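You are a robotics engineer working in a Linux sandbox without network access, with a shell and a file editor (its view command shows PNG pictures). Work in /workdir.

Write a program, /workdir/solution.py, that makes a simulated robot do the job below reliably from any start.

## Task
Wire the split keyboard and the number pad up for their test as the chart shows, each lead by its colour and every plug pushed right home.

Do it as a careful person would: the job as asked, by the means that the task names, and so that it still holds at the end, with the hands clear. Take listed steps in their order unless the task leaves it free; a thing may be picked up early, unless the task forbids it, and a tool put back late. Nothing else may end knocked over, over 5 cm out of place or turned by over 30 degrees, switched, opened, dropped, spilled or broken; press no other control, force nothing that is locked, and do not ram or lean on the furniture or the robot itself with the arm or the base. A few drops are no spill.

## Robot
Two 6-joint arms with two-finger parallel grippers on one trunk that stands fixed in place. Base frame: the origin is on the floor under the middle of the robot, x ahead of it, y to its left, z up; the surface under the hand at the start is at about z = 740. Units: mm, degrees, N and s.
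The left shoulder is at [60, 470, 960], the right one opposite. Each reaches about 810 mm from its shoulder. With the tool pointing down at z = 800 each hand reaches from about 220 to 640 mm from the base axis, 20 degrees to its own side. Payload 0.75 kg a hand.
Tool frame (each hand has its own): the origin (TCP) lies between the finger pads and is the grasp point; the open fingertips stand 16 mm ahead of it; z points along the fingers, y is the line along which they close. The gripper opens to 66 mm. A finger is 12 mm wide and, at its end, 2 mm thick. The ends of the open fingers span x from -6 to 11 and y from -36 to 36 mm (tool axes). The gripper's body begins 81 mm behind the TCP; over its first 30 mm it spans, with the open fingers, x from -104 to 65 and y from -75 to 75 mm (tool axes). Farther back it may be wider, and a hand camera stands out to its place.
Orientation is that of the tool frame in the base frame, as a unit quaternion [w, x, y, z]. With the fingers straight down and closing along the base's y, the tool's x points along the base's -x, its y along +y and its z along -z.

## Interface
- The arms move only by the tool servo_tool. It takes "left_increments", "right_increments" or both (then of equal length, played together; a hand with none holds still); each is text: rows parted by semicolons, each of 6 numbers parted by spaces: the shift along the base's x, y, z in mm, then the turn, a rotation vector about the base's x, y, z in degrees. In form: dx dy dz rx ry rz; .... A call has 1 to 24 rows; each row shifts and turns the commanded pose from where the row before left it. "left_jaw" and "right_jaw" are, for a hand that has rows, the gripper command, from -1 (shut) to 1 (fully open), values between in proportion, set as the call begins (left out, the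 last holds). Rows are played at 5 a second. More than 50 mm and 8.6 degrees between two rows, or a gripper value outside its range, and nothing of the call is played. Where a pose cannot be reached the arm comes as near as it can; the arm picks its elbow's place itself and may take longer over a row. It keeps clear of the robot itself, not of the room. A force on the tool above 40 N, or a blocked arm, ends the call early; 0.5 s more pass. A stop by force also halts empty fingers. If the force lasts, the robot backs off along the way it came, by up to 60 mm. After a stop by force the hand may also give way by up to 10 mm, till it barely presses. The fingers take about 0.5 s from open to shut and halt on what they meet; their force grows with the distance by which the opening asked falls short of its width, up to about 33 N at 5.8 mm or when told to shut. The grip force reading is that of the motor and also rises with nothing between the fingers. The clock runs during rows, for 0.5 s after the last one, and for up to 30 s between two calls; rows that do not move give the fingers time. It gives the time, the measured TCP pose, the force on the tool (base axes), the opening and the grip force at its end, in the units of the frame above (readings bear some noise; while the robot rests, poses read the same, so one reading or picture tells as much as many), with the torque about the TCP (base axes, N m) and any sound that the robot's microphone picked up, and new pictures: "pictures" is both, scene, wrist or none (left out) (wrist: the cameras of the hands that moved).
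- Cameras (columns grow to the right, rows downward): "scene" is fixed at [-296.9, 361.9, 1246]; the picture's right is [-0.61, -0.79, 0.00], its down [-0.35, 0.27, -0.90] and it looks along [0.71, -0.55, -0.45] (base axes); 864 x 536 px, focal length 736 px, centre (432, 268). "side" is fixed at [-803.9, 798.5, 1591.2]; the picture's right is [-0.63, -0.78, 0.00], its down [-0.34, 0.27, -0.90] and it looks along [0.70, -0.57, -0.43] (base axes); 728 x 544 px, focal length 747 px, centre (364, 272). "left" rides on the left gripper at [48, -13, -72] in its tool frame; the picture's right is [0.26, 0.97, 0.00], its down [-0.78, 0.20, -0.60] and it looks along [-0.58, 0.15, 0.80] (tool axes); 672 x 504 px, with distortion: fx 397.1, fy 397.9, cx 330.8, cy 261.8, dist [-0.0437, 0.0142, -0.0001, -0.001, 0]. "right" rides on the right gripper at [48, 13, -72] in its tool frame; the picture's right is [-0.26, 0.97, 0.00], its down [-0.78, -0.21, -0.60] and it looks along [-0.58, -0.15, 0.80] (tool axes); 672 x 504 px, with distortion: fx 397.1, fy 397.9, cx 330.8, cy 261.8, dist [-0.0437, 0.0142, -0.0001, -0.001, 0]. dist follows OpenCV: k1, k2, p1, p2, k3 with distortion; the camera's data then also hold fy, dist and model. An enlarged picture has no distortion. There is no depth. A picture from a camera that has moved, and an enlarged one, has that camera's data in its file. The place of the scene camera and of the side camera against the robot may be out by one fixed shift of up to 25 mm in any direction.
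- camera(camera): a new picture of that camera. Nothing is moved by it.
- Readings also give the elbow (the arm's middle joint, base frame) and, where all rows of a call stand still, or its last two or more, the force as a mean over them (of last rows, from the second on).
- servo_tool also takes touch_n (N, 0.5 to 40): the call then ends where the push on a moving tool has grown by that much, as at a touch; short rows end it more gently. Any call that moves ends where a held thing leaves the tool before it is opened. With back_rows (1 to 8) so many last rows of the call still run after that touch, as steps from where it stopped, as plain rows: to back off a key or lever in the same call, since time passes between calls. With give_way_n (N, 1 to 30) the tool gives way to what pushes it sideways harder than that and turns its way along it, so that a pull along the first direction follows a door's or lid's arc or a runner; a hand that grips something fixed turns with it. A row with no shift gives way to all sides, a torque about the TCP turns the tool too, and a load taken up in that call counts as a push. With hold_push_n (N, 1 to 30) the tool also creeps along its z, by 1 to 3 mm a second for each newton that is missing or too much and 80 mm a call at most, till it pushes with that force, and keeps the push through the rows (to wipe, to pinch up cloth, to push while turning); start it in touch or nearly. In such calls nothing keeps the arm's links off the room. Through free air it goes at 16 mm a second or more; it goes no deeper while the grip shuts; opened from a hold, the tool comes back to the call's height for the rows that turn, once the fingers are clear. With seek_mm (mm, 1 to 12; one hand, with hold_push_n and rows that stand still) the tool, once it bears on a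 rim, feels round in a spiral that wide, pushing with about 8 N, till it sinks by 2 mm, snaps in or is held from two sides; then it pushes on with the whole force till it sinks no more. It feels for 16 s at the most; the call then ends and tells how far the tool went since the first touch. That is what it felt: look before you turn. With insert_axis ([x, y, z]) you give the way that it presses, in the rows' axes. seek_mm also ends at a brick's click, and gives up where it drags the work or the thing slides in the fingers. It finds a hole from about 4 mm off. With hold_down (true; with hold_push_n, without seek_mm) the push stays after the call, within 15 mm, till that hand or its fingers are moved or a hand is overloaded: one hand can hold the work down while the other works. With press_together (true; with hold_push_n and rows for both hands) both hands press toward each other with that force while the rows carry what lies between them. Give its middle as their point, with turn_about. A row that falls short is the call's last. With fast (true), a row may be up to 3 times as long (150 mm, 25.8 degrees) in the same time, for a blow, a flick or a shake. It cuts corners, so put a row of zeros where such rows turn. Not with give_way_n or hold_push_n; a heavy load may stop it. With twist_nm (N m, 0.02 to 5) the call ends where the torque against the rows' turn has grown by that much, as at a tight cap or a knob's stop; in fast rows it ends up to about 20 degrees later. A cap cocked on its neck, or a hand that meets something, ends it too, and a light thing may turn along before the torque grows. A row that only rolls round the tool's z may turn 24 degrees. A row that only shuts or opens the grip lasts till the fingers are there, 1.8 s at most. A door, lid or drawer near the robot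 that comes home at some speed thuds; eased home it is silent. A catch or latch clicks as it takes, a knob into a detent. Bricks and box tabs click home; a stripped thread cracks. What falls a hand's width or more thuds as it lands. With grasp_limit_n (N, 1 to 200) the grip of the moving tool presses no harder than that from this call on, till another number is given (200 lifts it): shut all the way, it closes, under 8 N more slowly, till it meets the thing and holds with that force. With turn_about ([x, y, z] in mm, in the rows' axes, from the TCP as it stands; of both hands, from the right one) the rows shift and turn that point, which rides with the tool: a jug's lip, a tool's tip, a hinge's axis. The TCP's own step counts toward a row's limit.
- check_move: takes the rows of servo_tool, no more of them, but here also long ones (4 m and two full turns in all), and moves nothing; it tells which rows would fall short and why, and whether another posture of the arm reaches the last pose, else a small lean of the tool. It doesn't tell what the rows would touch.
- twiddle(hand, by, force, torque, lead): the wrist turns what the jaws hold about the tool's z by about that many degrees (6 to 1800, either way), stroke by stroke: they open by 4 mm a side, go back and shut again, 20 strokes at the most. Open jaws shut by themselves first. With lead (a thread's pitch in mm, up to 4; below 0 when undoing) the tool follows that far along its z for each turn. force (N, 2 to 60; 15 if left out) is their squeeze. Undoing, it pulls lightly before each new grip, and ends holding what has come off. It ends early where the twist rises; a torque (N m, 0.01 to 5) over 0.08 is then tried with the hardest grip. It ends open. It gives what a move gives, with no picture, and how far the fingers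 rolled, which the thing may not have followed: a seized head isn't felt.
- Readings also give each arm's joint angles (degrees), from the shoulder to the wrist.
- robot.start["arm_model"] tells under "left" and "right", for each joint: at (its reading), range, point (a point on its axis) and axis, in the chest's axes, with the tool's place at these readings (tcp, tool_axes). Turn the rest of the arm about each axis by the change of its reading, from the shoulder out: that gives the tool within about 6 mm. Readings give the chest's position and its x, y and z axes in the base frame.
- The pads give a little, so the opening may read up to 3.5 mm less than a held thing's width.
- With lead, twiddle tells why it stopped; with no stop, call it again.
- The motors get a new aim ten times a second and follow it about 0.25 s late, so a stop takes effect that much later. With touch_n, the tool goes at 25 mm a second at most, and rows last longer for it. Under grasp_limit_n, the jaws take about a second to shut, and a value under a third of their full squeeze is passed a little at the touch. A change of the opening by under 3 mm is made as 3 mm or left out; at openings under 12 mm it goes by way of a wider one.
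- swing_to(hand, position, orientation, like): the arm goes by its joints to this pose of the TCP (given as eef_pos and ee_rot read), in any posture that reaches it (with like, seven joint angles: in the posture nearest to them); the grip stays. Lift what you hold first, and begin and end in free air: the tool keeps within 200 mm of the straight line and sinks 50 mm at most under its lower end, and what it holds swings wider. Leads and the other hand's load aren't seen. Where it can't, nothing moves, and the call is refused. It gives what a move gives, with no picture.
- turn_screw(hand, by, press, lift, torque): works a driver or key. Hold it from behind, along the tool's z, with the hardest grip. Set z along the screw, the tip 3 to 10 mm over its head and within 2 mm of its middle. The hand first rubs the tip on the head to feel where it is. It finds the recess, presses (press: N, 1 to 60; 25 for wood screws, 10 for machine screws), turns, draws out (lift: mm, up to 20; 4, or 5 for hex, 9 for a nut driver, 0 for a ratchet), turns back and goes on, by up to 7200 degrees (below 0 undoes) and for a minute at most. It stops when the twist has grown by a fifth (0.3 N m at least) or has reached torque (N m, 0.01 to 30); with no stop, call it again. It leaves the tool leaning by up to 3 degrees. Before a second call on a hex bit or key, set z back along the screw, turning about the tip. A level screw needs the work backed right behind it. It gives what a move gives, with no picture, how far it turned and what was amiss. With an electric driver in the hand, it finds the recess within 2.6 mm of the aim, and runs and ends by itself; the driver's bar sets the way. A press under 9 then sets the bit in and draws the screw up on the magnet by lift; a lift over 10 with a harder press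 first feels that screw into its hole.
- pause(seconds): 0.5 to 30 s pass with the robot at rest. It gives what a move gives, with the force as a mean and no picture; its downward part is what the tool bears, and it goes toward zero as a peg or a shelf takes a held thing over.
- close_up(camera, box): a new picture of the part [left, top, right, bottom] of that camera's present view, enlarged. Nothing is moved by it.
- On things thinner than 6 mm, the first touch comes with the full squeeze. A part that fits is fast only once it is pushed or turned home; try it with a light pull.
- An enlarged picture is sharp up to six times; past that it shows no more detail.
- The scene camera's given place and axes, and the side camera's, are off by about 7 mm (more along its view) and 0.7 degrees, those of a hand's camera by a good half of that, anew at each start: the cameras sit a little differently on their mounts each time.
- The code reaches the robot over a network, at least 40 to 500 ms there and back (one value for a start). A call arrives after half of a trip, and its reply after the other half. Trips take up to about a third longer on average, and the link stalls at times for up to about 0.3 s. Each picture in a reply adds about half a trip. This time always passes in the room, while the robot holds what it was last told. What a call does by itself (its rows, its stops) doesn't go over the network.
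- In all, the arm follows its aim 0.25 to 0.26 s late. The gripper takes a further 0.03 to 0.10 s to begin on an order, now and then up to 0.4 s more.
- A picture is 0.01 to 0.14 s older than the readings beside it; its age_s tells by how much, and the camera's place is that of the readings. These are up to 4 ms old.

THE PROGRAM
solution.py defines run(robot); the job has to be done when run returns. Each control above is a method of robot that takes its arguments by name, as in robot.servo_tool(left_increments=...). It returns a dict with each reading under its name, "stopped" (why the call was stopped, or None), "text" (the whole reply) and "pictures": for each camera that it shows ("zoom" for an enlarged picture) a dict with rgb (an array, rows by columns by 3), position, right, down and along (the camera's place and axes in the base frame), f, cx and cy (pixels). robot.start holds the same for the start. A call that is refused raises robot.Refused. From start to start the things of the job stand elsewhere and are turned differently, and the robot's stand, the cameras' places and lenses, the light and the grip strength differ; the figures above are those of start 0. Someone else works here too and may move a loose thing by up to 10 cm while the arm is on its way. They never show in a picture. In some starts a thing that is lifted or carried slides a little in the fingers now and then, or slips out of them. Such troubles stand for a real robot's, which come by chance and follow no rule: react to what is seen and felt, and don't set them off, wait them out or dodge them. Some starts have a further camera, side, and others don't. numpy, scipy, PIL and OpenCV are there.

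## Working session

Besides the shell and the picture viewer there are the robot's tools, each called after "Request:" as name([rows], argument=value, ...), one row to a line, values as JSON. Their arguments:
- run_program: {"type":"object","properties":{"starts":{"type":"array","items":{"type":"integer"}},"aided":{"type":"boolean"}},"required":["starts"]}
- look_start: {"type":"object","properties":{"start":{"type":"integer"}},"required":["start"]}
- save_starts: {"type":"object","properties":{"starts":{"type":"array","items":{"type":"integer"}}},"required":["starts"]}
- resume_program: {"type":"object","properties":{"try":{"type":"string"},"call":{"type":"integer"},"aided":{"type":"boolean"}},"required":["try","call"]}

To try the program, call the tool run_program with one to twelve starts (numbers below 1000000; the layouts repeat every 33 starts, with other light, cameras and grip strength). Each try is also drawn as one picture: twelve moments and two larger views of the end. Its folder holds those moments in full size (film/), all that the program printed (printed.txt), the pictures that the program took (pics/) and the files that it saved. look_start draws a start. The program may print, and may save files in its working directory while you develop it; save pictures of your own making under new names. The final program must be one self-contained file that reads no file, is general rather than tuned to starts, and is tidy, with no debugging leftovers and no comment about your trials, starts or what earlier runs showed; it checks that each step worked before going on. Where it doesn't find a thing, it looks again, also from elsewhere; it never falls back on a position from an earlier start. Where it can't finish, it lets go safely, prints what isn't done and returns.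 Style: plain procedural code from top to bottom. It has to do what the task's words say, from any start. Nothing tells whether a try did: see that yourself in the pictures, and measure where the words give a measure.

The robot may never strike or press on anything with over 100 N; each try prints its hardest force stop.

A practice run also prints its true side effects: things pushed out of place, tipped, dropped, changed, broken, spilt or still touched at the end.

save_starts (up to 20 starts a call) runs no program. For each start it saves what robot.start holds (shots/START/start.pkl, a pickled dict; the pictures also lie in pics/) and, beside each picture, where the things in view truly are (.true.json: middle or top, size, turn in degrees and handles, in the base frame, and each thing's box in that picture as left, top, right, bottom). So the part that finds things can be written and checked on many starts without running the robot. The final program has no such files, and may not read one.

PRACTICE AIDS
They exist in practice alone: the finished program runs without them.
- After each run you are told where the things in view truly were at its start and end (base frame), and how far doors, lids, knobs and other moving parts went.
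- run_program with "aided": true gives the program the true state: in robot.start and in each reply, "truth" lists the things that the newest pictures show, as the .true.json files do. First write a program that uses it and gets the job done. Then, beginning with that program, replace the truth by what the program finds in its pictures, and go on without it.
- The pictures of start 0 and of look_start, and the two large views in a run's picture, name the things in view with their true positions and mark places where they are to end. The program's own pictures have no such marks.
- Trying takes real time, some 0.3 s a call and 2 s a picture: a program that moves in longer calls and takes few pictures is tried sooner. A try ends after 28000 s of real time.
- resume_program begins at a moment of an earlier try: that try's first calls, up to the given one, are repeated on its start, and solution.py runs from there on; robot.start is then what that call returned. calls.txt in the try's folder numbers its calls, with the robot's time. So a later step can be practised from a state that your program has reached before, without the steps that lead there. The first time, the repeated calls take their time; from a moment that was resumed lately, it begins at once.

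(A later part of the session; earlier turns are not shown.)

```bash
cd /workdir; cat dev/motion.py dev/fingers.py dev/devices.py
```

```text
from fingers import *  # DEV

# ---------------------------------------------------------------- moving the arms

DOWN = np.diag([-1.0, 1.0, -1.0])
JOINTS = [0, 1, 3, 4, 5, 6]  # which of the seven angles that are read belong to joints that move
SLACK = np.radians([0.5, 1.3, 0.9, 0.45, 0.35, 0.35])  # how far a joint's aim can swing before friction lets it follow
STIFFNESS = np.array([80, 250, 225, 55, 110, 35]) * 1000.0  # N mm a radian
WEIGHT = np.array([0, 0, 8.5])  # the joints sag as under this load on the tool
MISREAD = np.radians([0.7, 0.5, 0.7, 3, 2, 3])  # how far a joint may truly stand from its reading
DRIFT = np.r_[14, 14, 24, np.radians([3.5] * 3)]  # the most by which the aim that the robot holds may differ from the one counted
REACH = 603.0  # how far the wrist can go from the shoulder
LEANT_BACK = np.radians(-32)  # the shoulder's angle beyond which the upper arm comes too near to the stand
OPEN = 66.0
GRIPPER = np.array(list(itertools.product((-104, 57), (-75, 75), (-81, -111))))  # the corners of its body, in the tool frame
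CAMERA = np.array([(68, -30, -62), (68, 30, -62)])


def hand_pose(position, yaw=0.0, tilt=0.0, lean=0.0):
    """Fingers down, tilted forward, leant to the side and then turned about the vertical (degrees)."""
    yaw, tilt, lean = np.radians([yaw, tilt, lean])
    return frame(turn([0, 0, yaw]) @ turn([lean, 0, 0]) @ turn([0, -tilt, 0]) @ DOWN, position)


def read_pose(reply, side):
    return frame(Rotation.from_quat(np.roll(reply[side + '_ee_rot'], -1)).as_matrix(), reply[side + '_eef_pos'])


def make_arm(robot, side):
    model, chest = robot.start['arm_model'][side], np.array(robot.start['chest position'])
    axes = np.array(model['axis'])[JOINTS]
    pose = read_pose(robot.start, side)
    mount = inverse(pose) @ make_view(robot.start['pictures'][side])['pose']
    arm = {'robot': robot, 'side': side, 'axes': axes / norm(axes, axis=1)[:, None],
           'pivots': np.array(model['point'])[JOINTS] + chest, 'rest': np.radians(model['at'])[JOINTS],
           'limits': np.radians(model['range'])[JOINTS].T,
           'tool': frame(Rotation.from_matrix(np.array(model['tool_axes']).T).as_matrix(), model['tcp'] + chest),
           'aim': pose, 'drift': np.zeros(6), 'slack': SLACK, 'offsets': np.zeros(6), 'edges': [], 'snapped': False, 'wall': -np.inf,
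           'stated mount': mount, 'mount': mount, 'view': make_view(robot.start['pictures'][side])}
    note(arm, robot.start)
    return arm


def note(arm, reply):
    """Takes over the readings of a reply. 'read' and 'aim' are poses as the robot counts them; 'pose' and 'joints' are corrected."""
    side = arm['side']
    arm['read'], arm['width'] = read_pose(reply, side), reply[side + '_width']
    arm['force'] = np.array(reply.get(side + '_mean force', reply[side + '_force']))  # DEV
    arm['joints'] = joints_for(arm, arm['read'], np.radians(reply[side + '_joint angles'])[JOINTS])[0] + arm['offsets']
    arm['pose'] = pose_for(arm, arm['joints'])[0]


def pose_for(arm, joints):
    """The tool's pose at these joint angles, and how it moves with each of them."""
    pose, axes, pivots = np.eye(4), [], []
    for axis, pivot, swing in zip(arm['axes'], arm['pivots'], turn(arm['axes'] * (joints - arm['rest'])[:, None])):
        axes.append(pose[:3, :3] @ axis)
        pivots.append(place(pose, pivot))
        pose = pose @ frame(swing, pivot - swing @ pivot)
    pose = pose @ arm['tool']
    return pose, np.vstack([np.cross(axes, pose[:3, 3] - pivots).T, np.transpose(axes)])


def difference(start, end):
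    """The shift and the turn from one pose to another, in the base's axes."""
    return np.r_[end[:3, 3] - start[:3, 3], turn_vector(end[:3, :3] @ start[:3, :3].T)]


def joints_for(arm, pose, joints):
    """The joint angles for a pose that lie nearest to the given ones, and whether they reach it."""
    scale = np.array([1, 1, 1, 200, 200, 200.0])
    for _ in range(50):
        now, slope = pose_for(arm, joints)
        miss, slope = difference(now, pose) * scale, slope * scale[:, None]
        if norm(miss) < 0.002:
            break
        damping = np.eye(6) * (1 + 10 * norm(miss))
        joints = np.clip(joints + np.linalg.solve(slope.T @ slope + damping, slope.T @ miss), *arm['limits'])
    return joints, norm(miss) < 0.1


def wrist_room(joints):
    """The angle by which the wrist could bend back before it comes too near to straight, where it would spin round."""
    return joints[4] * np.cos(joints[3]) + 9 * (joints[4] * np.sin(joints[3])) ** 2 - np.radians(8)


def bent(arm, pose, joints):
    """The pose, drawn in as far as the elbow needs and tilted back as far as the wrist needs, and its joint angles nearest to these."""
    out = place(pose @ inverse(arm['tool']), arm['pivots'][4]) - arm['pivots'][1]
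    pose = moved(pose, min(0, np.sqrt(REACH ** 2 - out[2] ** 2) / norm(out[:2]) - 1) * out * (1, 1, 0))
    for _ in range(5):
        found = joints_for(arm, pose, joints)[0]
        if wrist_room(found) > -0.01:
            break
        pose = frame(turn(-0.7 * wrist_room(found) * pose_for(arm, found)[1][3:, 2]) @ pose[:3, :3], pose[:3, 3])
    return pose, found


def posture(arm, pose):
    """The joint angles for a pose, or None if a joint has no room there or the gripper would meet the stand or the wall."""
    x, y, _ = place(pose, GRIPPER).min(0)
    if x < (180 if pose[2, 3] < 800 else 150) or y < arm['wall'] + 5 or abs(heading(pose)) > 160:
        return None
    out, sense = pose[:3, 3] - arm['pivots'][0], arm['axes'][0, 2]
    swing = np.degrees(np.arctan2(out[1], out[0])) * sense
    joints, reached = joints_for(arm, pose, np.radians([swing, 30, 90, 0, 55, swing - sense * heading(pose)]))
    room = np.minimum(joints - arm['limits'][0], arm['limits'][1] - joints).min()
    return joints if reached and room > np.radians(4) and joints[4] > 0 and joints[1] > LEANT_BACK else None


def can_reach(arm, pose):
    joints = posture(arm, pose)
    return joints is not None and wrist_room(joints) > np.radians(2)


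def route(start, end, stride):
    """Evenly spaced poses up to end; the hand turns about the vertical by way of straight ahead."""
    yaws = np.radians([heading(start), heading(end)])
    first, last = (turn([0, 0, -yaw]) @ pose[:3, :3] for yaw, pose in zip(yaws, (start, end)))
    rest, shift = turn_vector(last @ first.T), end[:3, 3] - start[:3, 3]
    count = int(max(norm(shift) / stride, np.degrees(abs(yaws[1] - yaws[0]) + norm(rest)) / 8)) + 1
    return [frame(turn([0, 0, np.interp(share, (0, 1), yaws)]) @ turn(share * rest) @ first, start[:3, 3] + share * shift)
            for share in np.arange(1, count + 1) / count]


def play(arm, poses, opening=None, **options):
    """Plays the poses as rows. Gives the reply of the last call."""
    side = arm['side']
    if opening is not None:
        options[side + '_jaw'] = float(np.clip(2 * opening / OPEN - 1, -1, 1))
    for first in range(0, len(poses), 24):
        part = [arm['aim']] + poses[first:first + 24]
        rows = [difference(a, b) * [1, 1, 1, *np.degrees([1, 1, 1])] for a, b in zip(part, part[1:])]
        options[side + '_increments'] = '; '.join(' '.join('%.4f' % value for value in row) for row in rows)
        reply = arm['robot'].servo_tool(**options)
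        note(arm, reply)
        halted = reply['stopped'] or 'out of reach' in reply['text']
        arm['aim'] = arm['read'] if halted else part[-1]
        arm['snapped'] |= 'snap' in reply['text']
        trace_move(arm, reply, options, len(rows))  # DEV
        if halted:
            reply['stopped'] = halted
            break
    return reply


def drifted(pose, drift):
    """A pose shifted along the base's axes and turned about its own."""
    return frame(pose[:3, :3] @ turn(drift[3:]), pose[:3, 3] + drift[:3])


def aim_for(arm, joints, change, push=(0, 0, 0)):
    """What to command so that the soft joints, coming by this change, rest at these angles and give this push."""
    sag = (WEIGHT + push) @ pose_for(arm, joints)[1][:3] / STIFFNESS
    way = np.clip(change / np.radians(0.08), -1, 1)
    return drifted(pose_for(arm, joints - arm['offsets'] + sag + way * arm['slack'] / 2)[0], arm['drift'])


def learn_lag(arm, travel, change):
    """Learns from where the joints have come to rest, after this travel with this last change, how they lag behind their aim."""
    slope = pose_for(arm, arm['joints'])[1]
    aim = joints_for(arm, drifted(arm['aim'], -arm['drift']), arm['joints'])[0] + arm['offsets']
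    lag = aim - arm['joints'] - WEIGHT @ slope[:3] / STIFFNESS
    way = np.where(abs(change) > np.radians(0.3), change, travel)
    followed = np.minimum(abs(travel), abs(way)) > np.radians(0.12)
    way = np.sign(np.where(followed, way, lag))
    error = (lag - way * arm['slack'] / 2) * (followed | (abs(lag) > arm['slack'] / 2))
    far = np.interp(np.degrees(abs(travel).max()), (3, 20), (0, 1))
    drift = arm['drift'] + np.r_[slope[:3] @ error, slope[3:] @ error @ arm['pose'][:3, :3]] * (0.4 + 0.6 * far)
    arm['drift'] = np.clip(drift, -DRIFT, DRIFT)
    arm['slack'] = np.clip(arm['slack'] + error * way * 0.5 * (1 - far), 0.6 * SLACK, 2.5 * SLACK)


def go(arm, *targets, opening=None, stride=45, push=(0, 0, 0), free=True):
    """Moves through the targets; in free air it learns from how the joints lag. Gives the reply."""
    poses, before, joints, start = [arm['aim']], arm['joints'], arm['joints'], arm['pose']
    for target in targets:
        path = joints
        for pose in route(start, target, 100):
            coming, joints = joints, bent(arm, pose, joints)[1]
        change, start = joints - coming, target
        for pose in route(poses[-1], aim_for(arm, joints, change, push), stride):
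            pose, path = bent(arm, pose, path)
            poses += route(poses[-1], pose, 49)
    reply = play(arm, poses[1:] + poses[-1:], opening)
    if free and not reply['stopped']:
        learn_lag(arm, arm['joints'] - before, change)
    trace_go(arm, before, joints, change, push, free, reply)  # DEV
    return reply


def settle(arm, target, within, tries=3, point=(0, 0, 0), **options):
    """Goes to the target and corrects till a point of the tool lies within so many millimetres along each axis."""
    for _ in range(tries):
        go(arm, target, **options)
        if (abs(place(arm['pose'], point) - place(target, point)) < within).all():
            break


def look(arm, point=None, zoom=1.0):
    """A picture of the hand's camera; with a point, enlarged around that."""
    side = arm['side']
    if point is None:
        view = make_view(arm['robot'].camera(camera=side)['pictures'][side])
    else:
        size = np.array(arm['view']['grey'].shape[::-1])
        spot = pixels({**arm['view'], 'pose': arm['pose'] @ arm['mount']}, point)
        corner = np.clip(spot - size / zoom / 2, 0, size - size / zoom)
        box = [int(value) for value in np.r_[corner, corner + size / zoom]]
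        view = make_view(arm['robot'].close_up(camera=side, box=box)['pictures']['zoom'])
    view['hand'] = view['pose'] @ inverse(arm['read'] @ arm['stated mount']) @ arm['pose']
    view['pose'] = view['hand'] @ arm['mount']
    view = hiding(view, [place(view['hand'], finger) for finger in both_fingers(FINGER, arm['width'])], 0.4)
    trace_view(arm, view)  # DEV
    return view


def fit_offsets(arm):
    """How far the joints stand from their readings, by the edges seen so far: most run along the base's axes."""
    offsets = np.zeros(6)
    for width in np.radians([5, 3, 2, 1.2, 0.8, 0.5, 0.5, 0.4]):
        rows = [np.c_[np.eye(6), offsets] / MISREAD[:, None]]
        for joints, normals, lengths in arm['edges']:
            pose, slope = pose_for(arm, joints + offsets)
            normals = normals @ pose[:3, :3].T
            axes = np.eye(3)[abs(normals).argmin(1)]
            misses = (normals * axes).sum(1)
            weights = np.sqrt(lengths / 100) / np.radians(1) / (1 + (misses / width) ** 2)
            rows.append(np.c_[np.cross(normals, axes) @ slope[3:], misses] * weights[:, None])
        rows = np.vstack(rows)
        offsets = offsets - np.linalg.lstsq(rows[:, :6], rows[:, 6], rcond=None)[0]
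    return offsets


def look_square(arm, far):
    """A picture of the hand's camera, whose straight edges up to x = far are first used to correct the joints' readings."""
    view, joints = look(arm), arm['joints'] - arm['offsets']
    normals, lengths = straight_edges(view, far)
    arm['edges'].append((joints, normals @ view['hand'][:3, :3], lengths))
    arm['offsets'] = fit_offsets(arm)
    arm['joints'] = joints + arm['offsets']
    arm['pose'] = pose_for(arm, arm['joints'])[0]
    view.update(hand=arm['pose'], pose=arm['pose'] @ arm['mount'])
    say('offsets', arm['side'], np.degrees(arm['offsets']))  # DEV
    trace_view(arm, view)  # DEV
    return view
from plugs import *  # DEV

# ---------------------------------------------------------------- the fingers, in the tool frame

TOE, HEEL = np.array([-2.1, 0, 15.7]), np.array([7.6, 0, 16])  # the corners of a fingertip, far from the camera and near it
PINCH = np.array([2.75, 0, 11.5])  # where the axis of a held plug passes between the fingertips
FINGER = np.array([TOE, HEEL, (-2.1, 2.1, 15.7), (7.6, 2.1, 16), (-9, 1.9, -4), (11.9, 10.2, -4), (-19.5, 4.8, -34),
                   (16, 3.4, -24), (16.2, 18.3, -24), (-28, 7, -58), (20, 7, -50), (22, 36, -58)])  # y counts from its pad


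def both_fingers(points, width):
    return [(points + (0, width / 2, 0)) * (1, side, 1) for side in (1, -1)]


def fit_mount(view, width):
    """The camera's true place on the hand, from the outline of the fingertips in a view given in the tool frame, and a quality."""
    near, far = both_fingers(FINGER[[[4, 0], [0, 1], [3, 5]]], width)
    lines = np.vstack([near, far[:, ::-1]])
    points = (lines[:, :1] + np.diff(lines, axis=1) * np.linspace(0.1, 0.9, 12)[:, None]).reshape(-1, 3)
    along = np.diff(pixels(view, lines), axis=1)[:, 0]
    outs = np.repeat(along[:, ::-1] * [1, -1] / norm(along, axis=1)[:, None], 12, 0)
    local = place(inverse(view['pose']), points)
    shifts = np.mgrid[-11:11.1:0.8, -11:11.1:0.8, -18:18.1:2].reshape(3, -1).T
    spots = pixels(view, place(view['pose'], local + shifts[:, None]))
    light = np.log(view['soft'].mean(2) + 8)
    contrast = np.clip(sample(light, spots + 3 * outs) - sample(light, spots - 3 * outs), -0.2, 0.2).mean(1)
    step = np.r_[shifts[contrast.argmax()], 0, 0, 0]

    def seen(step):
        return pixels(view, place(view['pose'] @ nudge(step), local))

    def misses(step):
        return (((seen(step) - edges) * outs).sum(1) * sharp * 4 / reach)[:, None]

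    for reach in (6, 4, 3):
        edges, sharp, _ = find_edges(view, 'black', seen(step), outs, np.zeros(len(outs), bool), reach)
        step = solve(misses, step, np.r_[4, 4, 6, np.radians([0.3] * 3)], 2)
    return view['pose'] @ inverse(nudge(step)), np.mean(sharp * (abs(misses(step)[:, 0]) < 1))
from motion import *  # DEV

# ---------------------------------------------------------------- the devices

ROW = {'right half': (-8, 452, 0), 'left half': (0, 305, 0), 'number pad': (-8, 178, 0),
       'tester': (0, 0, 0), 'microphone': (0, -167, 0), 'supply': (0, -270, 0)}  # roughly where the faces stand, from the tester's
BENCH = np.array([(-250, -420), (0, 580)])  # the corners of the table before the devices, likewise; a wall stands along its right end
SOCKET_HEIGHT = 780.0
CAPSULE = np.array([(30, 0, 55), (30, 0, 70), (30, 0, 85)])  # the part of the microphone that stands out above the row, from its face
PARK = {'left': (280, 330, 1000), 'right': (280, -470, 1000)}
CARRY = 825.0  # a height of the hand at which it clears the leads and the plugs that are in


def fly(arm, target, opening=None):
    """Takes the empty hand to a pose in free air, over all that lies between."""
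    start = arm['pose']
    level = max(900.0, min(start[2, 3], target[2, 3]))
    near = norm(start[:2, 3] - target[:2, 3]) < 110 and abs(heading(start) - heading(target)) < 30
    over = [moved(pose, (0, max(0, arm['wall'] + 140 - pose[1, 3]), max(0, level - pose[2, 3]))) for pose in (start, target)]
    return go(arm, *[pose for pose, end in zip(over, (start, target)) if not near and norm(pose - end) > 5], target, opening=opening)


def take_arm(job, side):
    """Gives the arm of this side, with the other one out of its way."""
    other = job['arms']['right' if side == 'left' else 'left']
    if norm(other['pose'][:3, 3] - PARK[other['side']]) > 30:
        fly(other, hand_pose(PARK[other['side']]))
    return job['arms'][side]


def calibrate(arm):
    """Finds where the camera sits on the hand, from the fingertips in the mean of some pictures of the table."""
    pictures = []
    for step in range(6):
        x, y, z = PARK[arm['side']]
        fly(arm, hand_pose((x + 20 * step, y - np.sign(y) * 50 * step, z - 20), 0, -15), OPEN)
        pictures.append(look(arm)['soft'])
        if step > 0:
            mount, quality = fit_mount({**arm['view'], 'soft': np.mean(pictures, 0), 'pose': arm['stated mount']}, arm['width'])
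            say('mount', arm['side'], six(mount, arm['stated mount']), quality)  # DEV
            if quality > 0.93 - 0.06 * step:
                arm['mount'] = mount
                return


def viewpoint(point, tilt):
    """The hand's pose for a look at a point of a face, such that the fingers hide only what is above it."""
    return hand_pose(point + (-30 - tilt, 0, 110 - tilt), 0, tilt)


def serving(job, point, leans=(0,)):
    """The arm, tilt and lean for work on a point near the faces: an arm that is stretched out, or a straight wrist, is hard to steer."""
    def merit(choice):
        side, tilt, lean = choice
        poses = (hand_pose(point + (-45, 0, 10), 0, tilt + 9, lean), hand_pose(point + (-20, 0, 10), 0, tilt, lean), viewpoint(point, tilt))
        postures = [posture(job['arms'][side], pose) for pose in poses]
        if any(joints is None for joints in postures):
            return -200 - tilt - abs(lean) - abs(point[1] - PARK[side][1])
        bend, room = np.degrees([min(joints[2] for joints in postures), wrist_room(postures[0])])
        return min(bend, 70) + min(room, 3) - 0.4 * tilt - 0.2 * abs(lean) + 8 * (side == 'left')

    return max(itertools.product(PARK, (20, 25, 30), leans), key=merit)


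def find_row(job):
    """Finds the tester, and from it roughly where the other devices stand. Tells whether it was found."""
    arm = take_arm(job, 'right')
    for x, y in itertools.product((280, 350, 220), (-260, -330, -190)):
        fly(arm, hand_pose((x, y, 920), 0, 10), OPEN)
        face, quality = seek_face(look(arm), face_marks('tester'), frame(origin=(x + 200, y, SOCKET_HEIGHT)), (110, 70, 40))
        say('tester', six(face), quality)  # DEV
        job['places'] = {'tester': arm['pose'][:3, 3] - place(inverse(face), arm['pose'][:3, 3])}
        if quality > 0.5 and find_face(job, arm, 'tester', 0, 20):
            job['places'] = {device: job['places']['tester'] + shift for device, shift in ROW.items()}
            arm['wall'] = job['places']['tester'][1] + BENCH[0][1]
            return True
    return False


def find_face(job, arm, device, across, tilt):
    """Looks at a device from before a point of its face. Gives the view from there and the face's pose, or None."""
    marks = face_marks(device)
    for back, spread in (((0, 0, 0), (35, 35, 25)), ((-70, 0, 40), (90, 110, 40)), ((-40, 50, 20), (80, 80, 30))):
        for _ in range(3):
            guess = frame(origin=job['places'][device])
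            fly(arm, viewpoint(place(guess, on_face(across, 0)) + back, tilt), OPEN)
            view = look_square(arm, guess[0, 3] + 100)
            face, quality = seek_face(view, marks, guess, spread)
            say('survey', device, six(face), quality)  # DEV
            jot(view, 'face', pose=face, centres=[m['centre'] for m in marks])  # DEV
            if quality < 0.55:
                break
            job['places'][device] = face[:3, 3]
            if not any(back) and norm(face[:3, 3] - guess[:3, 3]) < 22:
                return view, face
            back, spread = (0, 0, 0), (20, 20, 20)
    return None


def push_to_rail(job, device):
    """Slides a keyboard back against the rail of its tray, which is to take the push on its plugs."""
    side, tilt, _ = serving(job, job['places'][device])
    arm, tilt = take_arm(job, side), max(tilt, 25)
    if find_face(job, arm, device, 0, tilt) is None:
        return
    hand, force = hand_pose((0, 0, 0), 0, tilt), 7
    hand = moved(hand, job['places'][device] + (0, 0, 3) - place(hand, TOE))
    go(arm, moved(hand, (-25, 0, 10)), moved(hand, (-12, 0, 0)), opening=44)
    go(arm, hand, stride=6, free=False)
    slid = arm['pose'][0, 3] - hand[0, 3]
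    for _ in range(20):
        lift = (force > 15) * force / 4  # its front feet may hang over the edge of the tray
        stopped = go(arm, moved(hand, (slid + 2, 0, 0)), stride=6, push=(force, 0, lift), free=False)['stopped']
        last, slid = slid, arm['pose'][0, 3] - hand[0, 3]
        say('rail', force, arm['pose'][:3, 3] - hand[:3, 3])  # DEV
        force = force + 4 if slid < last + 2 else min(force, 11)
        if stopped or force > (23 if job['places'][device][0] + slid < job['places']['tester'][0] - 8 else 15):
            break
    say('pushed', device, slid, arm['pose'][:3, 3] - hand[:3, 3])  # DEV
    job['places'][device] = job['places'][device] + (slid, 0, 0)
    go(arm, moved(hand, (slid - 12, 0, 0)), moved(hand, (slid - 50, 0, 70)))


def mouth_of(socket):
    return moved(socket['face'], on_face(socket['across'], 0))


def shows_mouth(socket, found):
    return any(norm(mark['centre'] - on_face(socket['across'], 0)) < 1 for mark, _ in found)


def survey(job, socket):
    """Looks at a socket with the empty hand that is to serve it, and notes its pose and the look of the face around it."""
    device, marks = socket['device'], face_marks(socket['device'])
    leans = (0,) if 'usb' in socket['kind'] else (0, -6, 6, -12, 12, -18, 18)
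    side, tilt, lean = serving(job, job['places'][device] + on_face(socket['across'], 0), leans)
    arm = take_arm(job, side)
    seen = find_face(job, arm, device, socket['across'], tilt)
    if seen is None:
        return False
    view, face = seen
    views = [look(arm, place(face, on_face(socket['across'], 0)), 2.3), view]
    face = fit_face(views, face, marks, (2, 1.5, 1), 0.55, np.r_[10, 10, 10, np.radians([0.7, 0.5, 3])], frame(origin=face[:3, 3]))[0]
    socket.update(side=side, tilt=tilt, lean=lean, face=face, patches=face_patches(views, face, marks))
    say('socket', device, socket['label'], side, tilt, lean, six(socket['face']), len(socket['patches']), ' '.join('%s%.1f' % (m[0][0], norm(m[2])) for m in D['misses']), true(device))  # DEV
    for v in views: jot(v, 'face', pose=face, centres=[m['centre'] for m in marks])  # DEV
    return True


def face_again(arm, socket):
    """Looks at a surveyed socket and fits its face anew. Gives the enlarged view and whether the mouth is seen empty, or None."""
    fly(arm, viewpoint(mouth_of(socket)[:3, 3], socket['tilt']), OPEN)
    views, expected = [look(arm, mouth_of(socket)[:3, 3], 2.3), look(arm)], level_frame(socket['face'])
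    start = vote(views[1], expected, socket['patches'], (15, 15), 3)[0]
    face, found, shown = fit_face(views, start, socket['patches'], (4, 1.5, 1), 0.7, np.r_[8, 5, 5, np.radians([0.7, 0.5, 2])], expected)
    say('again', socket['device'], socket['label'], six(face, socket['face']), len(found), shown, true(socket['device']))  # DEV
    for v in views: jot(v, 'face', pose=face, centres=[m['centre'] for m, _ in found])  # DEV
    if len(found) < max(3, 0.3 * shown):
        return None
    socket['face'] = face
    return views[0], shows_mouth(socket, found)


def gap_at(socket, view):
    """How far the plug in a socket stands out, where the line of sight to it meets the socket's height, or None if none is seen."""
    mouth, length = mouth_of(socket), PINS[socket['kind']][0]
    fits = [fit_plug(view, socket['kind'], socket['colour'], mouth @ frame(origin=(-out, 0, 0)),
                     np.r_[4, np.r_[0.3, 0.3, np.radians([0.5, 1, 1])] * (1 + 2 * out / length)])
            for out in np.arange(0, length, 3)]
    pose, quality = max(fits, key=lambda fit: fit[1] * (norm(gap(mouth, fit[0])[1:3]) < 2.5))
    jot(view, 'plug', kind=socket['kind'], colour=socket['colour'], pose=pose, quality=quality)  # DEV
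    say('gap', socket['kind'], six(pose, mouth), quality, [(round(float(q), 2), six(p, mouth)[:3].round(1)) for p, q in fits[:3]])  # DEV
    shoulder, eye = (place(inverse(mouth), each[:3, 3]) for each in (pose, view['pose']))
    return shoulder[2] * eye[0] / eye[2] - shoulder[0] if quality > 0.35 and norm(shoulder[1:]) < 2.5 else None
```

```bash
cd /workdir; cat dev/faces.py; cat dev/r5.py dev/r6.py
```

```text
"""Wires the split keyboard and the number pad up for their test, as the chart shows.

All seeing is done with the hands' cameras. Lengths are in millimetres; a pose is a 4 x 4 matrix in the base frame.
"""
import itertools

import cv2
import numpy as np
from numpy.linalg import inv as inverse, norm
from PIL import Image, ImageDraw, ImageFont
from scipy.spatial.transform import Rotation
import sys; sys.path.insert(0, '/workdir/dev'); from hooks import *  # DEV

# ---------------------------------------------------------------- geometry and pictures


def turn(vector):
    return Rotation.from_rotvec(vector).as_matrix()


def turn_vector(matrix):
    return Rotation.from_matrix(matrix).as_rotvec()


def frame(axes=np.eye(3), origin=(0, 0, 0)):
    pose = np.eye(4)
    pose[:3, :3], pose[:3, 3] = axes, origin
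    return pose


def nudge(step):
    """A small change of pose, from a shift and a rotation vector."""
    return frame(turn(step[3:]), step[:3])


def gap(start, end):
    """The step of the nudge that takes one frame to the other."""
    change = inverse(start) @ end
    return np.r_[change[:3, 3], turn_vector(change[:3, :3])]


def place(pose, points):
    return np.asarray(points, float) @ pose[:3, :3].T + pose[:3, 3]


def moved(pose, shift):
    return frame(pose[:3, :3], pose[:3, 3] + shift)


def heading(pose):
    """The turn of a hand or a plug about the vertical, in degrees."""
    return np.degrees(np.arctan2(-pose[0, 1], pose[1, 1]))


def solve(misses, step, doubt, rounds=4):
    """Robust least squares: misses gives rows of errors in units of their noise; step is expected within doubt of zero."""
    for _ in range(rounds):
        now = misses(step)
        slope = np.stack([(misses(step + 1e-3 * unit) - now).ravel() * 1e3 for unit in np.diag(doubt)], 1)
        change = np.zeros(len(step))
        for width in (8, 4, 2):
            left = now + (slope @ change).reshape(now.shape)
            weighted = slope.T * np.repeat(1 / (1 + (left ** 2).sum(1) / width ** 2), now.shape[1])
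            change = -np.linalg.solve(weighted @ slope + np.eye(len(step)), weighted @ now.ravel() + step / doubt)
        step = step + change * doubt
    return step


def make_view(picture):
    """A picture with its camera's data; 'clear' is 1 where nothing on the hand hides the view."""
    rgb = picture['rgb'].astype(np.float32)
    axes = np.array([picture['right'], picture['down'], picture['along']]).T
    return {'rgb': rgb, 'soft': cv2.GaussianBlur(rgb, (0, 0), 1.0), 'grey': rgb.mean(axis=2),
            'clear': np.ones(rgb.shape[:2], np.float32),
            'pose': frame(Rotation.from_matrix(axes).as_matrix(), picture['position']),
            'focal': np.array([picture['f'], picture.get('fy', picture['f'])]),
            'centre': np.array([picture['cx'], picture['cy']]),
            'dist': np.array(picture.get('dist', np.zeros(5)), float)}


def pixels(view, points):
    local = place(inverse(view['pose']), points)
    flat = np.clip(local[..., :2] / np.maximum(local[..., 2:], 1.0), -2, 2)
    x, y = flat[..., 0], flat[..., 1]
    k1, k2, p1, p2, k3 = view['dist']
    r2 = x * x + y * y
    radial = 1 + r2 * (k1 + r2 * (k2 + r2 * k3))
    bent = np.stack([x * radial + 2 * p1 * x * y + p2 * (r2 + 2 * x * x),
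                     y * radial + p1 * (r2 + 2 * y * y) + 2 * p2 * x * y], -1)
    return bent * view['focal'] + view['centre']


def sample(image, spots):
    return cv2.remap(image, spots.astype(np.float32), None, cv2.INTER_LINEAR)


def hiding(view, solids, margin):
    """The view, less what these convex solids hide; the margin is in millimetres at the fingertips."""
    hidden = np.zeros(view['clear'].shape, np.uint8)
    for corners in solids:
        cv2.fillConvexPoly(hidden, cv2.convexHull(np.int32(np.round(pixels(view, corners)))), 1)
    size = 2 * int(margin * view['focal'][0] / 95) + 1
    return {**view, 'clear': view['clear'] * (cv2.dilate(hidden, np.ones((size, size))) == 0)}


def straight_edges(view, far):
    """The long straight edges over the table up to x = far: the normals of their planes through the camera, and their lengths."""
    grey = np.uint8(np.clip(view['grey'] * 120 / np.median(view['grey']), 0, 255))
    ends = cv2.createLineSegmentDetector().detect(grey)[0].reshape(-1, 2, 2)
    flat = cv2.undistortPoints(((ends - view['centre']) / view['focal']).reshape(-1, 1, 2), np.eye(3), view['dist'])
    rays = np.dstack([flat.reshape(-1, 2, 2), np.ones((len(ends), 2))]) @ view['pose'][:3, :3].T
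    eye, middles, lengths = view['pose'][:3, 3], rays.mean(1), norm(ends[:, 0] - ends[:, 1], axis=1)
    keep = (lengths > 25) & (middles[:, 0] * (eye[2] - 800) < middles[:, 2] * (eye[0] - far))
    keep &= sample(cv2.erode(view['clear'], np.ones((7, 7))), ends.mean(1)[:, None])[:, 0] > 0.99
    normals = np.cross(rays[keep, 0], rays[keep, 1])
    return normals / norm(normals, axis=1)[:, None], lengths[keep]


# ---------------------------------------------------------------- the faces of the devices
# A face's frame: origin in its middle, level with the sockets; x into the device, z up.
# Sockets: kind and place across. Words: place across and down, width, height. Screws and plate: half their width.

MOUTHS = {'small jack': (4.7, 4.7), 'large jack': (7.6, 7.6), 'power': (6.7, 6.7),
          'narrow usb': (9.6, 3.7), 'wide usb': (13.2, 5.7)}
FACES = {
    'right half': {'sockets': {'LINK': ('small jack', 35)}, 'screws': 55,
                   'words': [('LINK', 20.05, -0.22, 13.8, 4.5)]},
    'left half': {'sockets': {'LINK': ('small jack', -35), 'USB': ('narrow usb', 35)}, 'screws': 55,
                  'words': [('LINK', -19.7, -0.22, 13.8, 4.5), ('USB', 20.1, -0.22, 13.6, 4.6)]},
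    'number pad': {'sockets': {'USB': ('narrow usb', 10)}, 'screws': 41,
                   'words': [('USB', -5.15, -0.22, 13.6, 4.6)]},
    'tester': {'sockets': {'PAD': ('wide usb', -72), 'KEYS': ('wide usb', -24),
                           'MIC': ('large jack', 24), 'POWER': ('power', 72)}, 'plate': 96,
               'words': [('PAD', -71.8, -15.3, 21.4, 7.6), ('KEYS', -23.9, -15.3, 28.7, 7.8),
                         ('MIC', 23.9, -15.3, 19.1, 7.8), ('POWER', 71.9, -15.2, 32.2, 6.2),
                         ('KEY', -50.4, 25, 23.9, 8.3), ('MATRIX', -12, 25, 44.9, 8.3), ('TESTER', 38.5, 25, 48, 8.3)]},
    'microphone': {'sockets': {'OUT': ('large jack', 0)}, 'plate': 28.05,
                   'words': [('OUT', 0.05, -15.3, 23, 7.8), ('MICROPHONE', -0.2, 25.05, 49.9, 5.4)]},
    'supply': {'sockets': {'OUT': ('power', 0)}, 'plate': 31,
               'words': [('OUT', 0.05, -15.3, 23, 7.8), ('SUPPLY', -8, 25.2, 37.5, 6.8)]},
}
FINE = 6.0  # pixels a millimetre, in pictures of a face


def on_face(across, down, depth=0.0):
    return np.array([depth, -across, -down], float)


def face_marks(device):
    """What there is to know a face by: for each mark its name, its centre, its look and how exactly it can be placed."""
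    face, marks = FACES[device], []

    def add(name, centre, ink, error):
        look = -cv2.GaussianBlur(ink.astype(np.float32), (0, 0), 0.25 * FINE)
        marks.append({'name': name, 'centre': centre, 'look': look, 'error': error})

    def canvas(width, height):
        return np.meshgrid(*[np.arange(-int(size * FINE / 2), int(size * FINE / 2) + 1) / FINE for size in (width, height)])

    def soft(inside):
        return np.clip(inside * FINE + 0.5, 0, 1)

    def oval(width, height, margin):
        u, v = canvas(width + 2 * margin, height + 2 * margin)
        return soft((1 - np.hypot(2 * u / width, 2 * v / height)) * height / 2)

    for text, across, down, width, height in face['words']:
        sheet = Image.new('L', (90 * len(text), 130))
        ImageDraw.Draw(sheet).text((10, 10), text, 255, ImageFont.load_default(80), stroke_width=2)
        size = (int(width * FINE / 2) * 2 + 1, int(height * FINE / 2) * 2 + 1)
        ink = np.array(sheet.crop(sheet.getbbox()).resize(size, Image.BOX)) / 255
        add('word', on_face(across, down), np.pad(ink, int(1.5 * FINE)), 0.2)
    for kind, across in face['sockets'].values():
        width, height = MOUTHS[kind]
        u, v = canvas(width + 4, height + 4)
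        slot = soft(width / 2 - abs(u)) * soft(height / 2 - abs(v))
        add('mouth', on_face(across, 0), slot if 'usb' in kind else oval(width, height, 2), 0.06)
    if 'screws' in face:
        for side in (-1, 1):
            add('screw', on_face(side * face['screws'], -11.65, 5), oval(4.5, 3.5, 1.3), 0.15)
    else:
        u, v = canvas(8, 8)
        for side, (level, end) in itertools.product((-1, 1), ((-24.1, -1), (33.65, 1))):
            add('corner', on_face(side * (face['plate'] - 2), level), 1 - soft(2 - side * u) * soft(2 - end * v), 0.1)
    return marks


def flatten(view, layer, face, centre, half_size, density=FINE):
    """A layer of the view as it falls on a plane parallel to the face, around a centre."""
    u, v = np.meshgrid(*[np.arange(-half, half + 1) / density for half in half_size])
    return sample(view[layer], pixels(view, place(face, centre + np.stack([0 * u, -u, -v], -1))))


def half_size_of(mark):
    return np.array(mark['look'].shape[::-1]) // 2


def view_of(views, face, mark):
    """The first of the views that shows the mark, or None."""
    return next((view for view in views
                 if flatten(view, 'clear', face, mark['centre'], half_size_of(mark) // 3, FINE / 3).mean() > 0.9), None)


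def likeness(view, face, mark, reach, density=FINE):
    """How like the mark the picture is, for each shift within reach."""
    half = np.ceil(half_size_of(mark) * density / FINE).astype(int)
    look = cv2.resize(mark['look'], tuple(2 * half + 1), interpolation=cv2.INTER_AREA)
    seen = flatten(view, 'grey', face, mark['centre'], half + np.round(np.array(reach) * density).astype(int), density)
    contrast = cv2.matchTemplate(seen, look - look.mean(), cv2.TM_CCORR) / (look.std() * look.size)
    return cv2.matchTemplate(seen, look, cv2.TM_CCOEFF_NORMED) * np.clip(contrast / 3, 0, 1)


def peak(score):
    """Where a map of scores is highest, counted from its middle, and how high."""
    row, column = np.unravel_index(np.argmax(score), score.shape)
    at = np.array([column, row], float)
    for axis, line in enumerate((score[row], score[:, column])):
        i = int(at[axis])
        if 0 < i < len(line) - 1:
            at[axis] += 0.5 * (line[i - 1] - line[i + 1]) / (line[i - 1] - 2 * line[i] + line[i + 1] - 1e-9)
    return at - np.array(score.shape[::-1]) // 2, score[row, column]


def vote(view, face, marks, reach, density=1.5):
    """The face, slid in its plane to where most of its marks are seen, and how strongly they agree."""
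    slack = np.ones((3, 3))
    total = sum(cv2.dilate(np.clip(likeness(view, face, mark, reach, density) - 0.3, 0, 1) ** 2, slack) * mark['look'].size ** 0.25
                for mark in marks)
    shift, score = peak(cv2.blur(total, slack.shape))
    return face @ frame(origin=on_face(*shift / density)), score


def fit_face(views, face, marks, reaches, least, doubt, prior=None):
    """The face's pose from its marks, in views from one place; also the marks that agree, with their scores, and how many are in view."""
    prior = face if prior is None else prior
    eye = views[0]['pose'][:3, 3]
    for reach in reaches:
        shown = [(mark, view) for mark in marks if (view := view_of(views, face, mark))]
        found = [(mark, *peak(likeness(view, face, mark, (reach, reach)))) for mark, view in shown]
        found = [(mark, shift / FINE, score) for mark, shift, score in found if score > least]
        if not found:
            return face, [], len(shown)
        centres = np.array([mark['centre'] for mark, _, _ in found])
        errors = np.array([[mark['error'] * max(1, reach)] for mark, _, _ in found])
        seen = place(face, [mark['centre'] + on_face(*shift) for mark, shift, _ in found])

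        def misses(step):
            back = inverse(prior @ nudge(step))
            start, rays = place(back, eye), (seen - eye) @ back[:3, :3].T
            return (centres - start - rays * (centres[:, :1] - start[0]) / rays[:, :1])[:, 1:]

        step = solve(lambda step: misses(step) / errors, gap(prior, face), doubt)
        face = prior @ nudge(step)
    D['misses'] = [(m['name'], m['centre'], miss, s) for (m, _, s), miss in zip(found, misses(step))]  # DEV
    return face, [(mark, score) for (mark, _, score), miss in zip(found, misses(step)) if norm(miss) < 0.7], len(shown)


def seek_face(view, marks, guess, spread):
    """Searches for a face within a spread (depth, across, down) of a guess. Gives its pose and a quality from 0 to 1."""
    ray = guess[:3, 3] - view['pose'][:3, 3]
    steps = int(np.ceil(spread[0] / ray[0] / 0.07))
    tried = [vote(view, moved(guess, ray * (np.exp(0.07 * step) - 1)) @ frame(turn([roll, 0, 0])), marks, spread[1:])
             for step in range(-steps, steps + 1) for roll in np.radians([-6, -3, 0, 3, 6])]
    fits = []
    for face, _ in sorted(tried, key=lambda trial: -trial[1])[:4]:
        face, found, shown = fit_face([view], face, marks, (3, 2, 5, 1), 0.55, np.r_[20, 20, 20, np.radians([1, 1, 4])], frame(origin=face[:3, 3]))
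        fits.append((face, sum(score for _, score in found) / max(shown, 3.5, 0.5 * len(marks))))
    return max(fits, key=lambda fit: fit[1])


def face_patches(views, face, marks):
    """The marks as small pieces of the picture of a face, to know it again by when the fingers hide most of it."""
    patches = []
    for mark in marks:
        wide, high = half_size_of(mark)
        pieces = max(1, round(wide / (3.5 * FINE))) if mark['name'] == 'word' else 1
        for piece in range(pieces):
            patch = {**mark, 'centre': mark['centre'] + on_face((2 * piece + 1 - pieces) * wide / pieces / FINE, 0),
                     'look': mark['look'][:, :2 * (wide // pieces) + 1]}
            view = view_of(views, face, patch)
            seen = flatten(view, 'grey', face, patch['centre'], half_size_of(patch)) if view else np.zeros(1)
            if seen.std() > 2 and seen.min() > 0:
                patches.append({**patch, 'look': seen, 'error': min(mark['error'], 0.1)})
            elif pieces == 1:
                patches.append({**mark, 'error': 0.2})
    return patches
import sys; sys.path.insert(0,'/workdir/dev')
from view import *
run,n=sys.argv[1].replace('_','_start'),int(sys.argv[2]); point=np.array([float(sys.argv[3]),float(sys.argv[4]),746])
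v,near=load(run,n),load(run,n+1)
low,high=np.int32(point[:2]-115),np.int32(point[:2]+115)
spots=[(s,p) for s,p in spot_plugs(v,'power','black',low,high) if norm(middle_of(p)[:2]-point[:2])<55]
ims=[]
rgb,clear=table_map(v,frame(origin=(0,0,746)),low,high); own=colour_share(rgb,clear,'black')
ims.append(np.uint8(np.clip(rgb[:,:,::-1],0,255))[::-1,::-1]); ims.append(np.uint8(np.dstack([own]*3)*255)[::-1,::-1])
for s,g in spots[:1]:
  for guess in (g,g@frame(turn([0,0,np.pi]),2*MIDDLE)):
    for hd in (10,0.5):
        p,q=fit_plug(near,'power','black',guess,np.r_[10,10,hd,np.radians([3,3,10])])
        print('%.2f'%s,middle_of(guess),'%.0f'%heading(guess),hd,middle_of(p),'%.1f'%heading(p),'%.2f'%q)
        ims.append(overlay(near,[(near['n'],'plug',{'kind':'power','pose':p})],1))
cv2.imwrite('/workdir/tmp/m.png',montage(ims,3,(520,390),['']*len(ims)))
"""benchmark: spotting plugs in wide views, against truth"""
import sys,glob,re,os; sys.path.insert(0,'/workdir/dev')
from view import *
import plugs
def cases(colour):
    out=[]
    for d in sorted(glob.glob('/workdir/runs/02[239]_*')):
        run=os.path.basename(d); n=0; seen=set()
        L=open(d+'/out.txt').read().split('\n')
        job,_=pickle.load(open(sorted(glob.glob(d+'/cp_*'))[0],'rb'))
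        for l in L:
            m=re.match(r'    #(\d+)',l)
            if m: n=int(m.group(1))
            if l.startswith('down on '+colour) or (l.startswith('overview') and n<140):
                v=load(run,n+1)
                if v['n']!=n+1 or not v['truth']: continue
                T=[t for t in v['truth'] if t['name'].startswith(colour) and 'plug' in t['name'] and t['centre'][2]<756]
                T=[t for t in T if sample(v['clear'],pixels(v,np.array([[t['centre']]])))[0,0]>0.9]
                key=(l[:4],tuple(tuple(np.round(t['centre'])) for t in T),tuple(np.round(v['pose'][:3,3]/30)))
                if T and key not in seen: seen.add(key); out.append((run,n+1,l[:4],T,bench(job)))
    return out
if __name__=='__main__':
    colour=sys.argv[1]; f='/workdir/tmp/cases_%s.pkl'%colour
    if not os.path.exists(f): pickle.dump(cases(colour),open(f,'wb'))
    res={'down':[],'over':[]}; plugs.P.update(eval('dict(%s)'%os.environ.get('P','')))
    for run,n,tag,T,B in pickle.load(open(f,'rb')):
        v=load(run,n); c=np.mean([t['centre'] for t in T],0)[:2]
        kind=' '.join(T[0]['name'].split()[1:-1])
        low,high=np.clip(v['hand'][:2,3]+np.outer((-1,1),(1,1))*(190 if tag=='down' else 330),*(B+[(-50,0),(70,50)]))
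        spots=spot_plugs(v,kind,colour,np.int32(low),np.int32(high))
        d=lambda p,t:norm(middle_of(p)[:2]-t['centre'][:2])
        false=[s for s,p in spots if min(d(p,t) for t in T)>20]
        for t in T:
            if not((t['centre'][:2]>low+25)&(t['centre'][:2]<high-25)).all(): continue
            hit=[(s,d(p,t),(heading(p)-t['yaw']-90+180)%360-180) for s,p in spots if d(p,t)<20]
            s,e,y=hit[0] if hit else (0,99,0)
            res[tag].append((s,max(false,default=0),sum(f>s for f in false),e,abs(y)>40))
            if len(sys.argv)>2 and (sum(f>s for f in false)>0 or s<0.45): print(run,n,tag,np.int32(t['centre']),'%.2f %.1f %.0f'%(s,e,y),np.round(false[:3],2))
    for tag,r in res.items():
        r=np.array(r,float); print(tag,len(r),'score pct',np.percentile(r[:,0],[5,15,50]).round(2),'false',np.percentile(r[:,1],[50,85,95]).round(2),'missed',(r[:,0]==0).sum(),'beaten',(r[:,2]>0).sum(),'by3',(r[:,2]>2).sum(),'reversed',r[:,4].sum())
```

```bash
cd /workdir; ls v | head -50 | tr '\n' ' '; for c in white yellow blue red; do echo == $c; (P="" python dev/r6.py $c; echo ---; P="hp=1,c=0.05" python dev/r6.py $c) 2>&1 | tail -5; done
```

```text
== white
down 135 score pct [0.78 0.82 0.86] false [0.41 0.45 0.48] missed 0 beaten 0 by3 0 reversed 34.0
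over 72 score pct [0.74 0.8  0.88] false [0.37 0.46 0.51] missed 0 beaten 0 by3 0 reversed 3.0
---
down 135 score pct [0.78 0.82 0.86] false [0.38 0.43 0.46] missed 0 beaten 0 by3 0 reversed 34.0
over 72 score pct [0.75 0.8  0.88] false [0.36 0.44 0.47] missed 0 beaten 0 by3 0 reversed 3.0
== yellow
down 107 score pct [0.55 0.86 0.92] false [0.   0.   0.25] missed 2 beaten 2 by3 0 reversed 0.0
over 96 score pct [0.45 0.61 0.88] false [0.   0.   0.09] missed 4 beaten 3 by3 0 reversed 0.0
---
down 107 score pct [0.53 0.84 0.91] false [0.   0.   0.25] missed 2 beaten 2 by3 0 reversed 0.0
over 96 score pct [0.41 0.6  0.86] false [0.   0.   0.36] missed 4 beaten 3 by3 0 reversed 0.0
== blue
down 114 score pct [0.32 0.79 0.93] false [0.   0.   0.12] missed 6 beaten 4 by3 0 reversed 4.0
over 109 score pct [0.43 0.82 0.94] false [0. 0. 0.] missed 5 beaten 1 by3 0 reversed 0.0
---
down 114 score pct [0.   0.77 0.93] false [0. 0. 0.] missed 8 beaten 4 by3 0 reversed 3.0
over 109 score pct [0.22 0.81 0.94] false [0. 0. 0.] missed 6 beaten 1 by3 0 reversed 0.0
== red
down 124 score pct [0.62 0.84 0.88] false [0.   0.83 0.87] missed 2 beaten 12 by3 1 reversed 27.0
over 66 score pct [0.   0.54 0.85] false [0.   0.4  0.88] missed 7 beaten 7 by3 0 reversed 0.0
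---
down 124 score pct [0.62 0.82 0.87] false [0.   0.82 0.86] missed 2 beaten 8 by3 1 reversed 26.0
over 66 score pct [0.   0.53 0.85] false [0.   0.45 0.87] missed 7 beaten 7 by3 0 reversed 0.0ls: cannot access 'v': No such file or directory
```

```bash
cd /workdir; cat dev/view.py; cat dev/hooks.py; cat dev/log.sh
```

```text
"""view.py RUN n1,n2,.. [cols] [w] : pictures with overlays"""
import sys,pickle; sys.path.insert(0,'/workdir/dev'); sys.path.insert(0,'/workdir')
from job import *
from montage import montage
def load(run,n):
    import os
    while not os.path.exists(f'/workdir/runs/{run}/v/{n:04d}.pkl'): n+=1
    m=pickle.load(open(f'/workdir/runs/{run}/v/{n:04d}.pkl','rb')); rgb=cv2.imread(f'/workdir/runs/{run}/v/{n:04d}.png')[:,:,::-1].copy()
    rgb=rgb.astype(np.float32); m.update(rgb=rgb,soft=cv2.GaussianBlur(rgb,(0,0),1.0),grey=rgb.mean(2),clear=np.ones(rgb.shape[:2],np.float32))
    return hiding(m,[place(m['hand'],f) for f in both_fingers(FINGER,m['width'])],0.4)
def marks(run):
    out=[]
    try:
        with open(f'/workdir/runs/{run}/marks.pkl','rb') as f:
            while True: out.append(pickle.load(f))
    except (EOFError,FileNotFoundError): return out
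def line(im,pts,c,closed=True): cv2.polylines(im,[np.int32(np.reshape(pts,(-1,2))*16)],closed,c,1,cv2.LINE_AA,4)
def overlay(v,ms,gain=1.4):
    im=np.clip(v['rgb'][:,:,::-1]*gain,0,255).astype(np.uint8).copy()
    for n,tag,d in ms:
        if n!=v['n']: continue
        if tag=='plug':
            for part in plug_parts(d['kind']): line(im,cv2.convexHull(pixels(v,place(d['pose'],part)).astype(np.float32)),(0,255,0))
            if d.get('hidden'):
                for f in both_fingers(FINGER,v['width']): line(im,cv2.convexHull(pixels(v,place(v['hand'],f)).astype(np.float32)),(255,128,0))
        if tag=='face':
            cs=d.get('centres',[])
            for c in d.get('shown',[]): cv2.circle(im,tuple(np.int32(pixels(v,place(d['pose'],c)))),6,(0,0,255),1)
            for c in cs: cv2.circle(im,tuple(np.int32(pixels(v,place(d['pose'],c)))),3,(0,255,255),-1)
        if tag=='points':
            for c in d['points']: cv2.circle(im,tuple(np.int32(pixels(v,c))),3,(255,0,255),-1)
    return im[::-1,::-1]
if __name__=='__main__':
    ims=[];lab=[];rest=[]
    for a in sys.argv[1:]:
        if ':' not in a: rest.append(a); continue
        run,ns=a.split(':'); run=run.replace('_','_start'); ms=marks(run)
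        for n in ns.split(','):
            v=load(run,int(n.rstrip('p'))); ims.append(overlay(v,[] if n.endswith('p') else ms)); lab.append(a.split(':')[0]+' '+str(v['n']))
    cols=int(rest[0]) if rest else 3; w=int(rest[1]) if len(rest)>1 else 500
    cv2.imwrite('/workdir/tmp/m.png',montage(ims,cols,(w,w*3//4),lab))
"""Development hooks: logging, picture keeping, checkpoints."""
import sys, os, time, pickle, cv2, numpy as np
np.set_printoptions(precision=2, suppress=True, linewidth=200)
D = {'calls': 0, 'views': 0, 'out': None, 't0': time.time(), 'truth': {}, 'moves': []}
def say(*a):
    if D['out'] is None: D['out'] = open('out.txt', 'w', buffering=1)
    print(*[('%.2f' % x if isinstance(x, (float, np.floating)) else x) for x in a], file=D['out'])
def six(T, ref=None):
    from scipy.spatial.transform import Rotation
    if ref is not None: T = np.linalg.inv(ref) @ T
    return np.r_[T[:3, 3], np.degrees(Rotation.from_matrix(T[:3, :3]).as_rotvec())]
def trace_move(arm, reply, options, rows):
    extra = [l for l in reply['text'].split('\n') if not l.startswith(('time', 'left_', 'right_', 'chest', 'left joints', 'right joints'))]
    extra = [l[:330] for l in extra if not l.startswith('stops so far')]; opt = {k: v for k, v in options.items() if 'increments' not in k and 'jaw' not in k}
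    say('    #%d %s' % (D['calls'], arm['side'][0]), rows, 'at', arm['pose'][:3, 3], 'aim', arm['aim'][:3, 3] - arm['pose'][:3, 3], 'F', np.round(arm['force']), 'w', arm['width'], opt or '', *extra, 't%.0f/%.0f' % (reply['time'], time.time() - D['t0']))
    D['moves'].append((D['calls'], arm['side'], arm['pose'], arm['aim'], arm['joints'], arm['force']))
def trace_view(arm, view):
    os.makedirs('v', exist_ok=True)
    n = view['n'] = D['calls']
    cv2.imwrite('v/%04d.png' % n, view['rgb'][:, :, ::-1].astype(np.uint8), [cv2.IMWRITE_PNG_COMPRESSION, 1])
    meta = {k: v for k, v in view.items() if k not in ('rgb', 'soft', 'grey', 'clear')}
    meta.update(side=arm['side'], width=arm['width'], joints=arm['joints'], truth=D.get('last truth'))
    pickle.dump(meta, open('v/%04d.pkl' % n, 'wb'))
def jot(view, tag, **data):
    with open('marks.pkl', 'ab') as f: pickle.dump((view.get('n'), tag, data), f)
class Spy:
    def __init__(s, robot): s.robot = robot; s.start = robot.start; s.Refused = robot.Refused
    def __getattr__(s, name):
        if name.startswith('__'): raise AttributeError(name)
        f = getattr(s.robot, name)
        def call(**k):
            D['calls'] += 1
            r = f(**k)
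            if r.get('truth'): D['last truth'] = r['truth']
            return r
        return call
    def __reduce__(s): return (int, (0,))
def checkpoint(name, state):
    pickle.dump((state, D['calls']), open('cp_%04d_%s.pkl' % (D['calls'], name.replace(' ', '_')), 'wb'))
    say('CHECKPOINT', D['calls'], name)
def restore(robot):
    """If this is a resumed try, the checkpoint whose readings match."""
    import glob
    if robot.start['time'] < 1: return None
    want = open('/workdir/tmp/resume.txt').read().split()
    start = os.getcwd().split('_start')[-1]
    path = [p for p in want if '_start%s/' % start in p][0]
    state, D['calls'] = pickle.load(open(path, 'rb'))
    for arm in state['arms'].values(): arm['robot'] = robot
    for s in state['sockets']: s.setdefault('sense', 1)
    say('RESUMED', path)
    return state
def true(name):
    t = [x for x in (D.get('last truth') or []) if all(w in x['name'] for w in name.split())]
    return 'T' + ' '.join('%s/%s/%s' % (np.round(x.get('centre', x.get('top')), 1).tolist(), x.get('yaw'), x.get('tilt', '')) for x in t[:2]) if t else ''
def forced_roll(socket):
    path = '/workdir/tmp/roll%s.txt' % os.getcwd().split('_start')[-1]
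    if not os.path.exists(path) or socket['kind'] != 'wide usb': return False
    D['rolls'] = D.get('rolls', 0) + 1
    return D['rolls'] <= int(open(path).read() or 0)
def wanted(order):
    only = open('/workdir/tmp/only.txt').read().split()
    return [s for s in order if not only or any(w in s['device'] for w in only)]

def trace_go(arm, before, joints, change, push, free, reply):
    import motion
    aim = motion.joints_for(arm, arm['aim'], arm['joints'])[0]
    with open('moves.pkl', 'ab') as f:
        pickle.dump(dict(n=D['calls'], side=arm['side'], before=before, want=joints, change=change, got=arm['joints'], aim=aim, push=push, free=free,
                         stopped=reply['stopped'], sag=arm['drift'], offsets=arm['offsets'], slack=arm['slack'], pose=arm['pose'], force=arm['force'], width=arm['width'],
                         torque=reply[arm['side'] + '_ft_torque']), f)
#!/bin/bash
# log.sh RUN_START [pattern]: the main lines of a try
f=/workdir/runs/${1/_/_start}/out.txt
grep -v '^    #' $f | grep -E "${2:-^(ORDER|PLUG|PICK|MOVE|SWEEP|DRAW|TRY|PUSH|OUT|gripped|BACK|RESULT|CHECKP)}" | sed -E 's/np\.(float64|int32)//g; s/array//g; s/, dtype=int32//g; s/  +/ /g; s/(\.[0-9])[0-9]+ /\1 /g' | tr -d "'" | sed -E 's/behind: |tilt: |lean: |turned: |width: |opening: |aside: |squeeze: //g' | cut -c1-${3:-150}
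```

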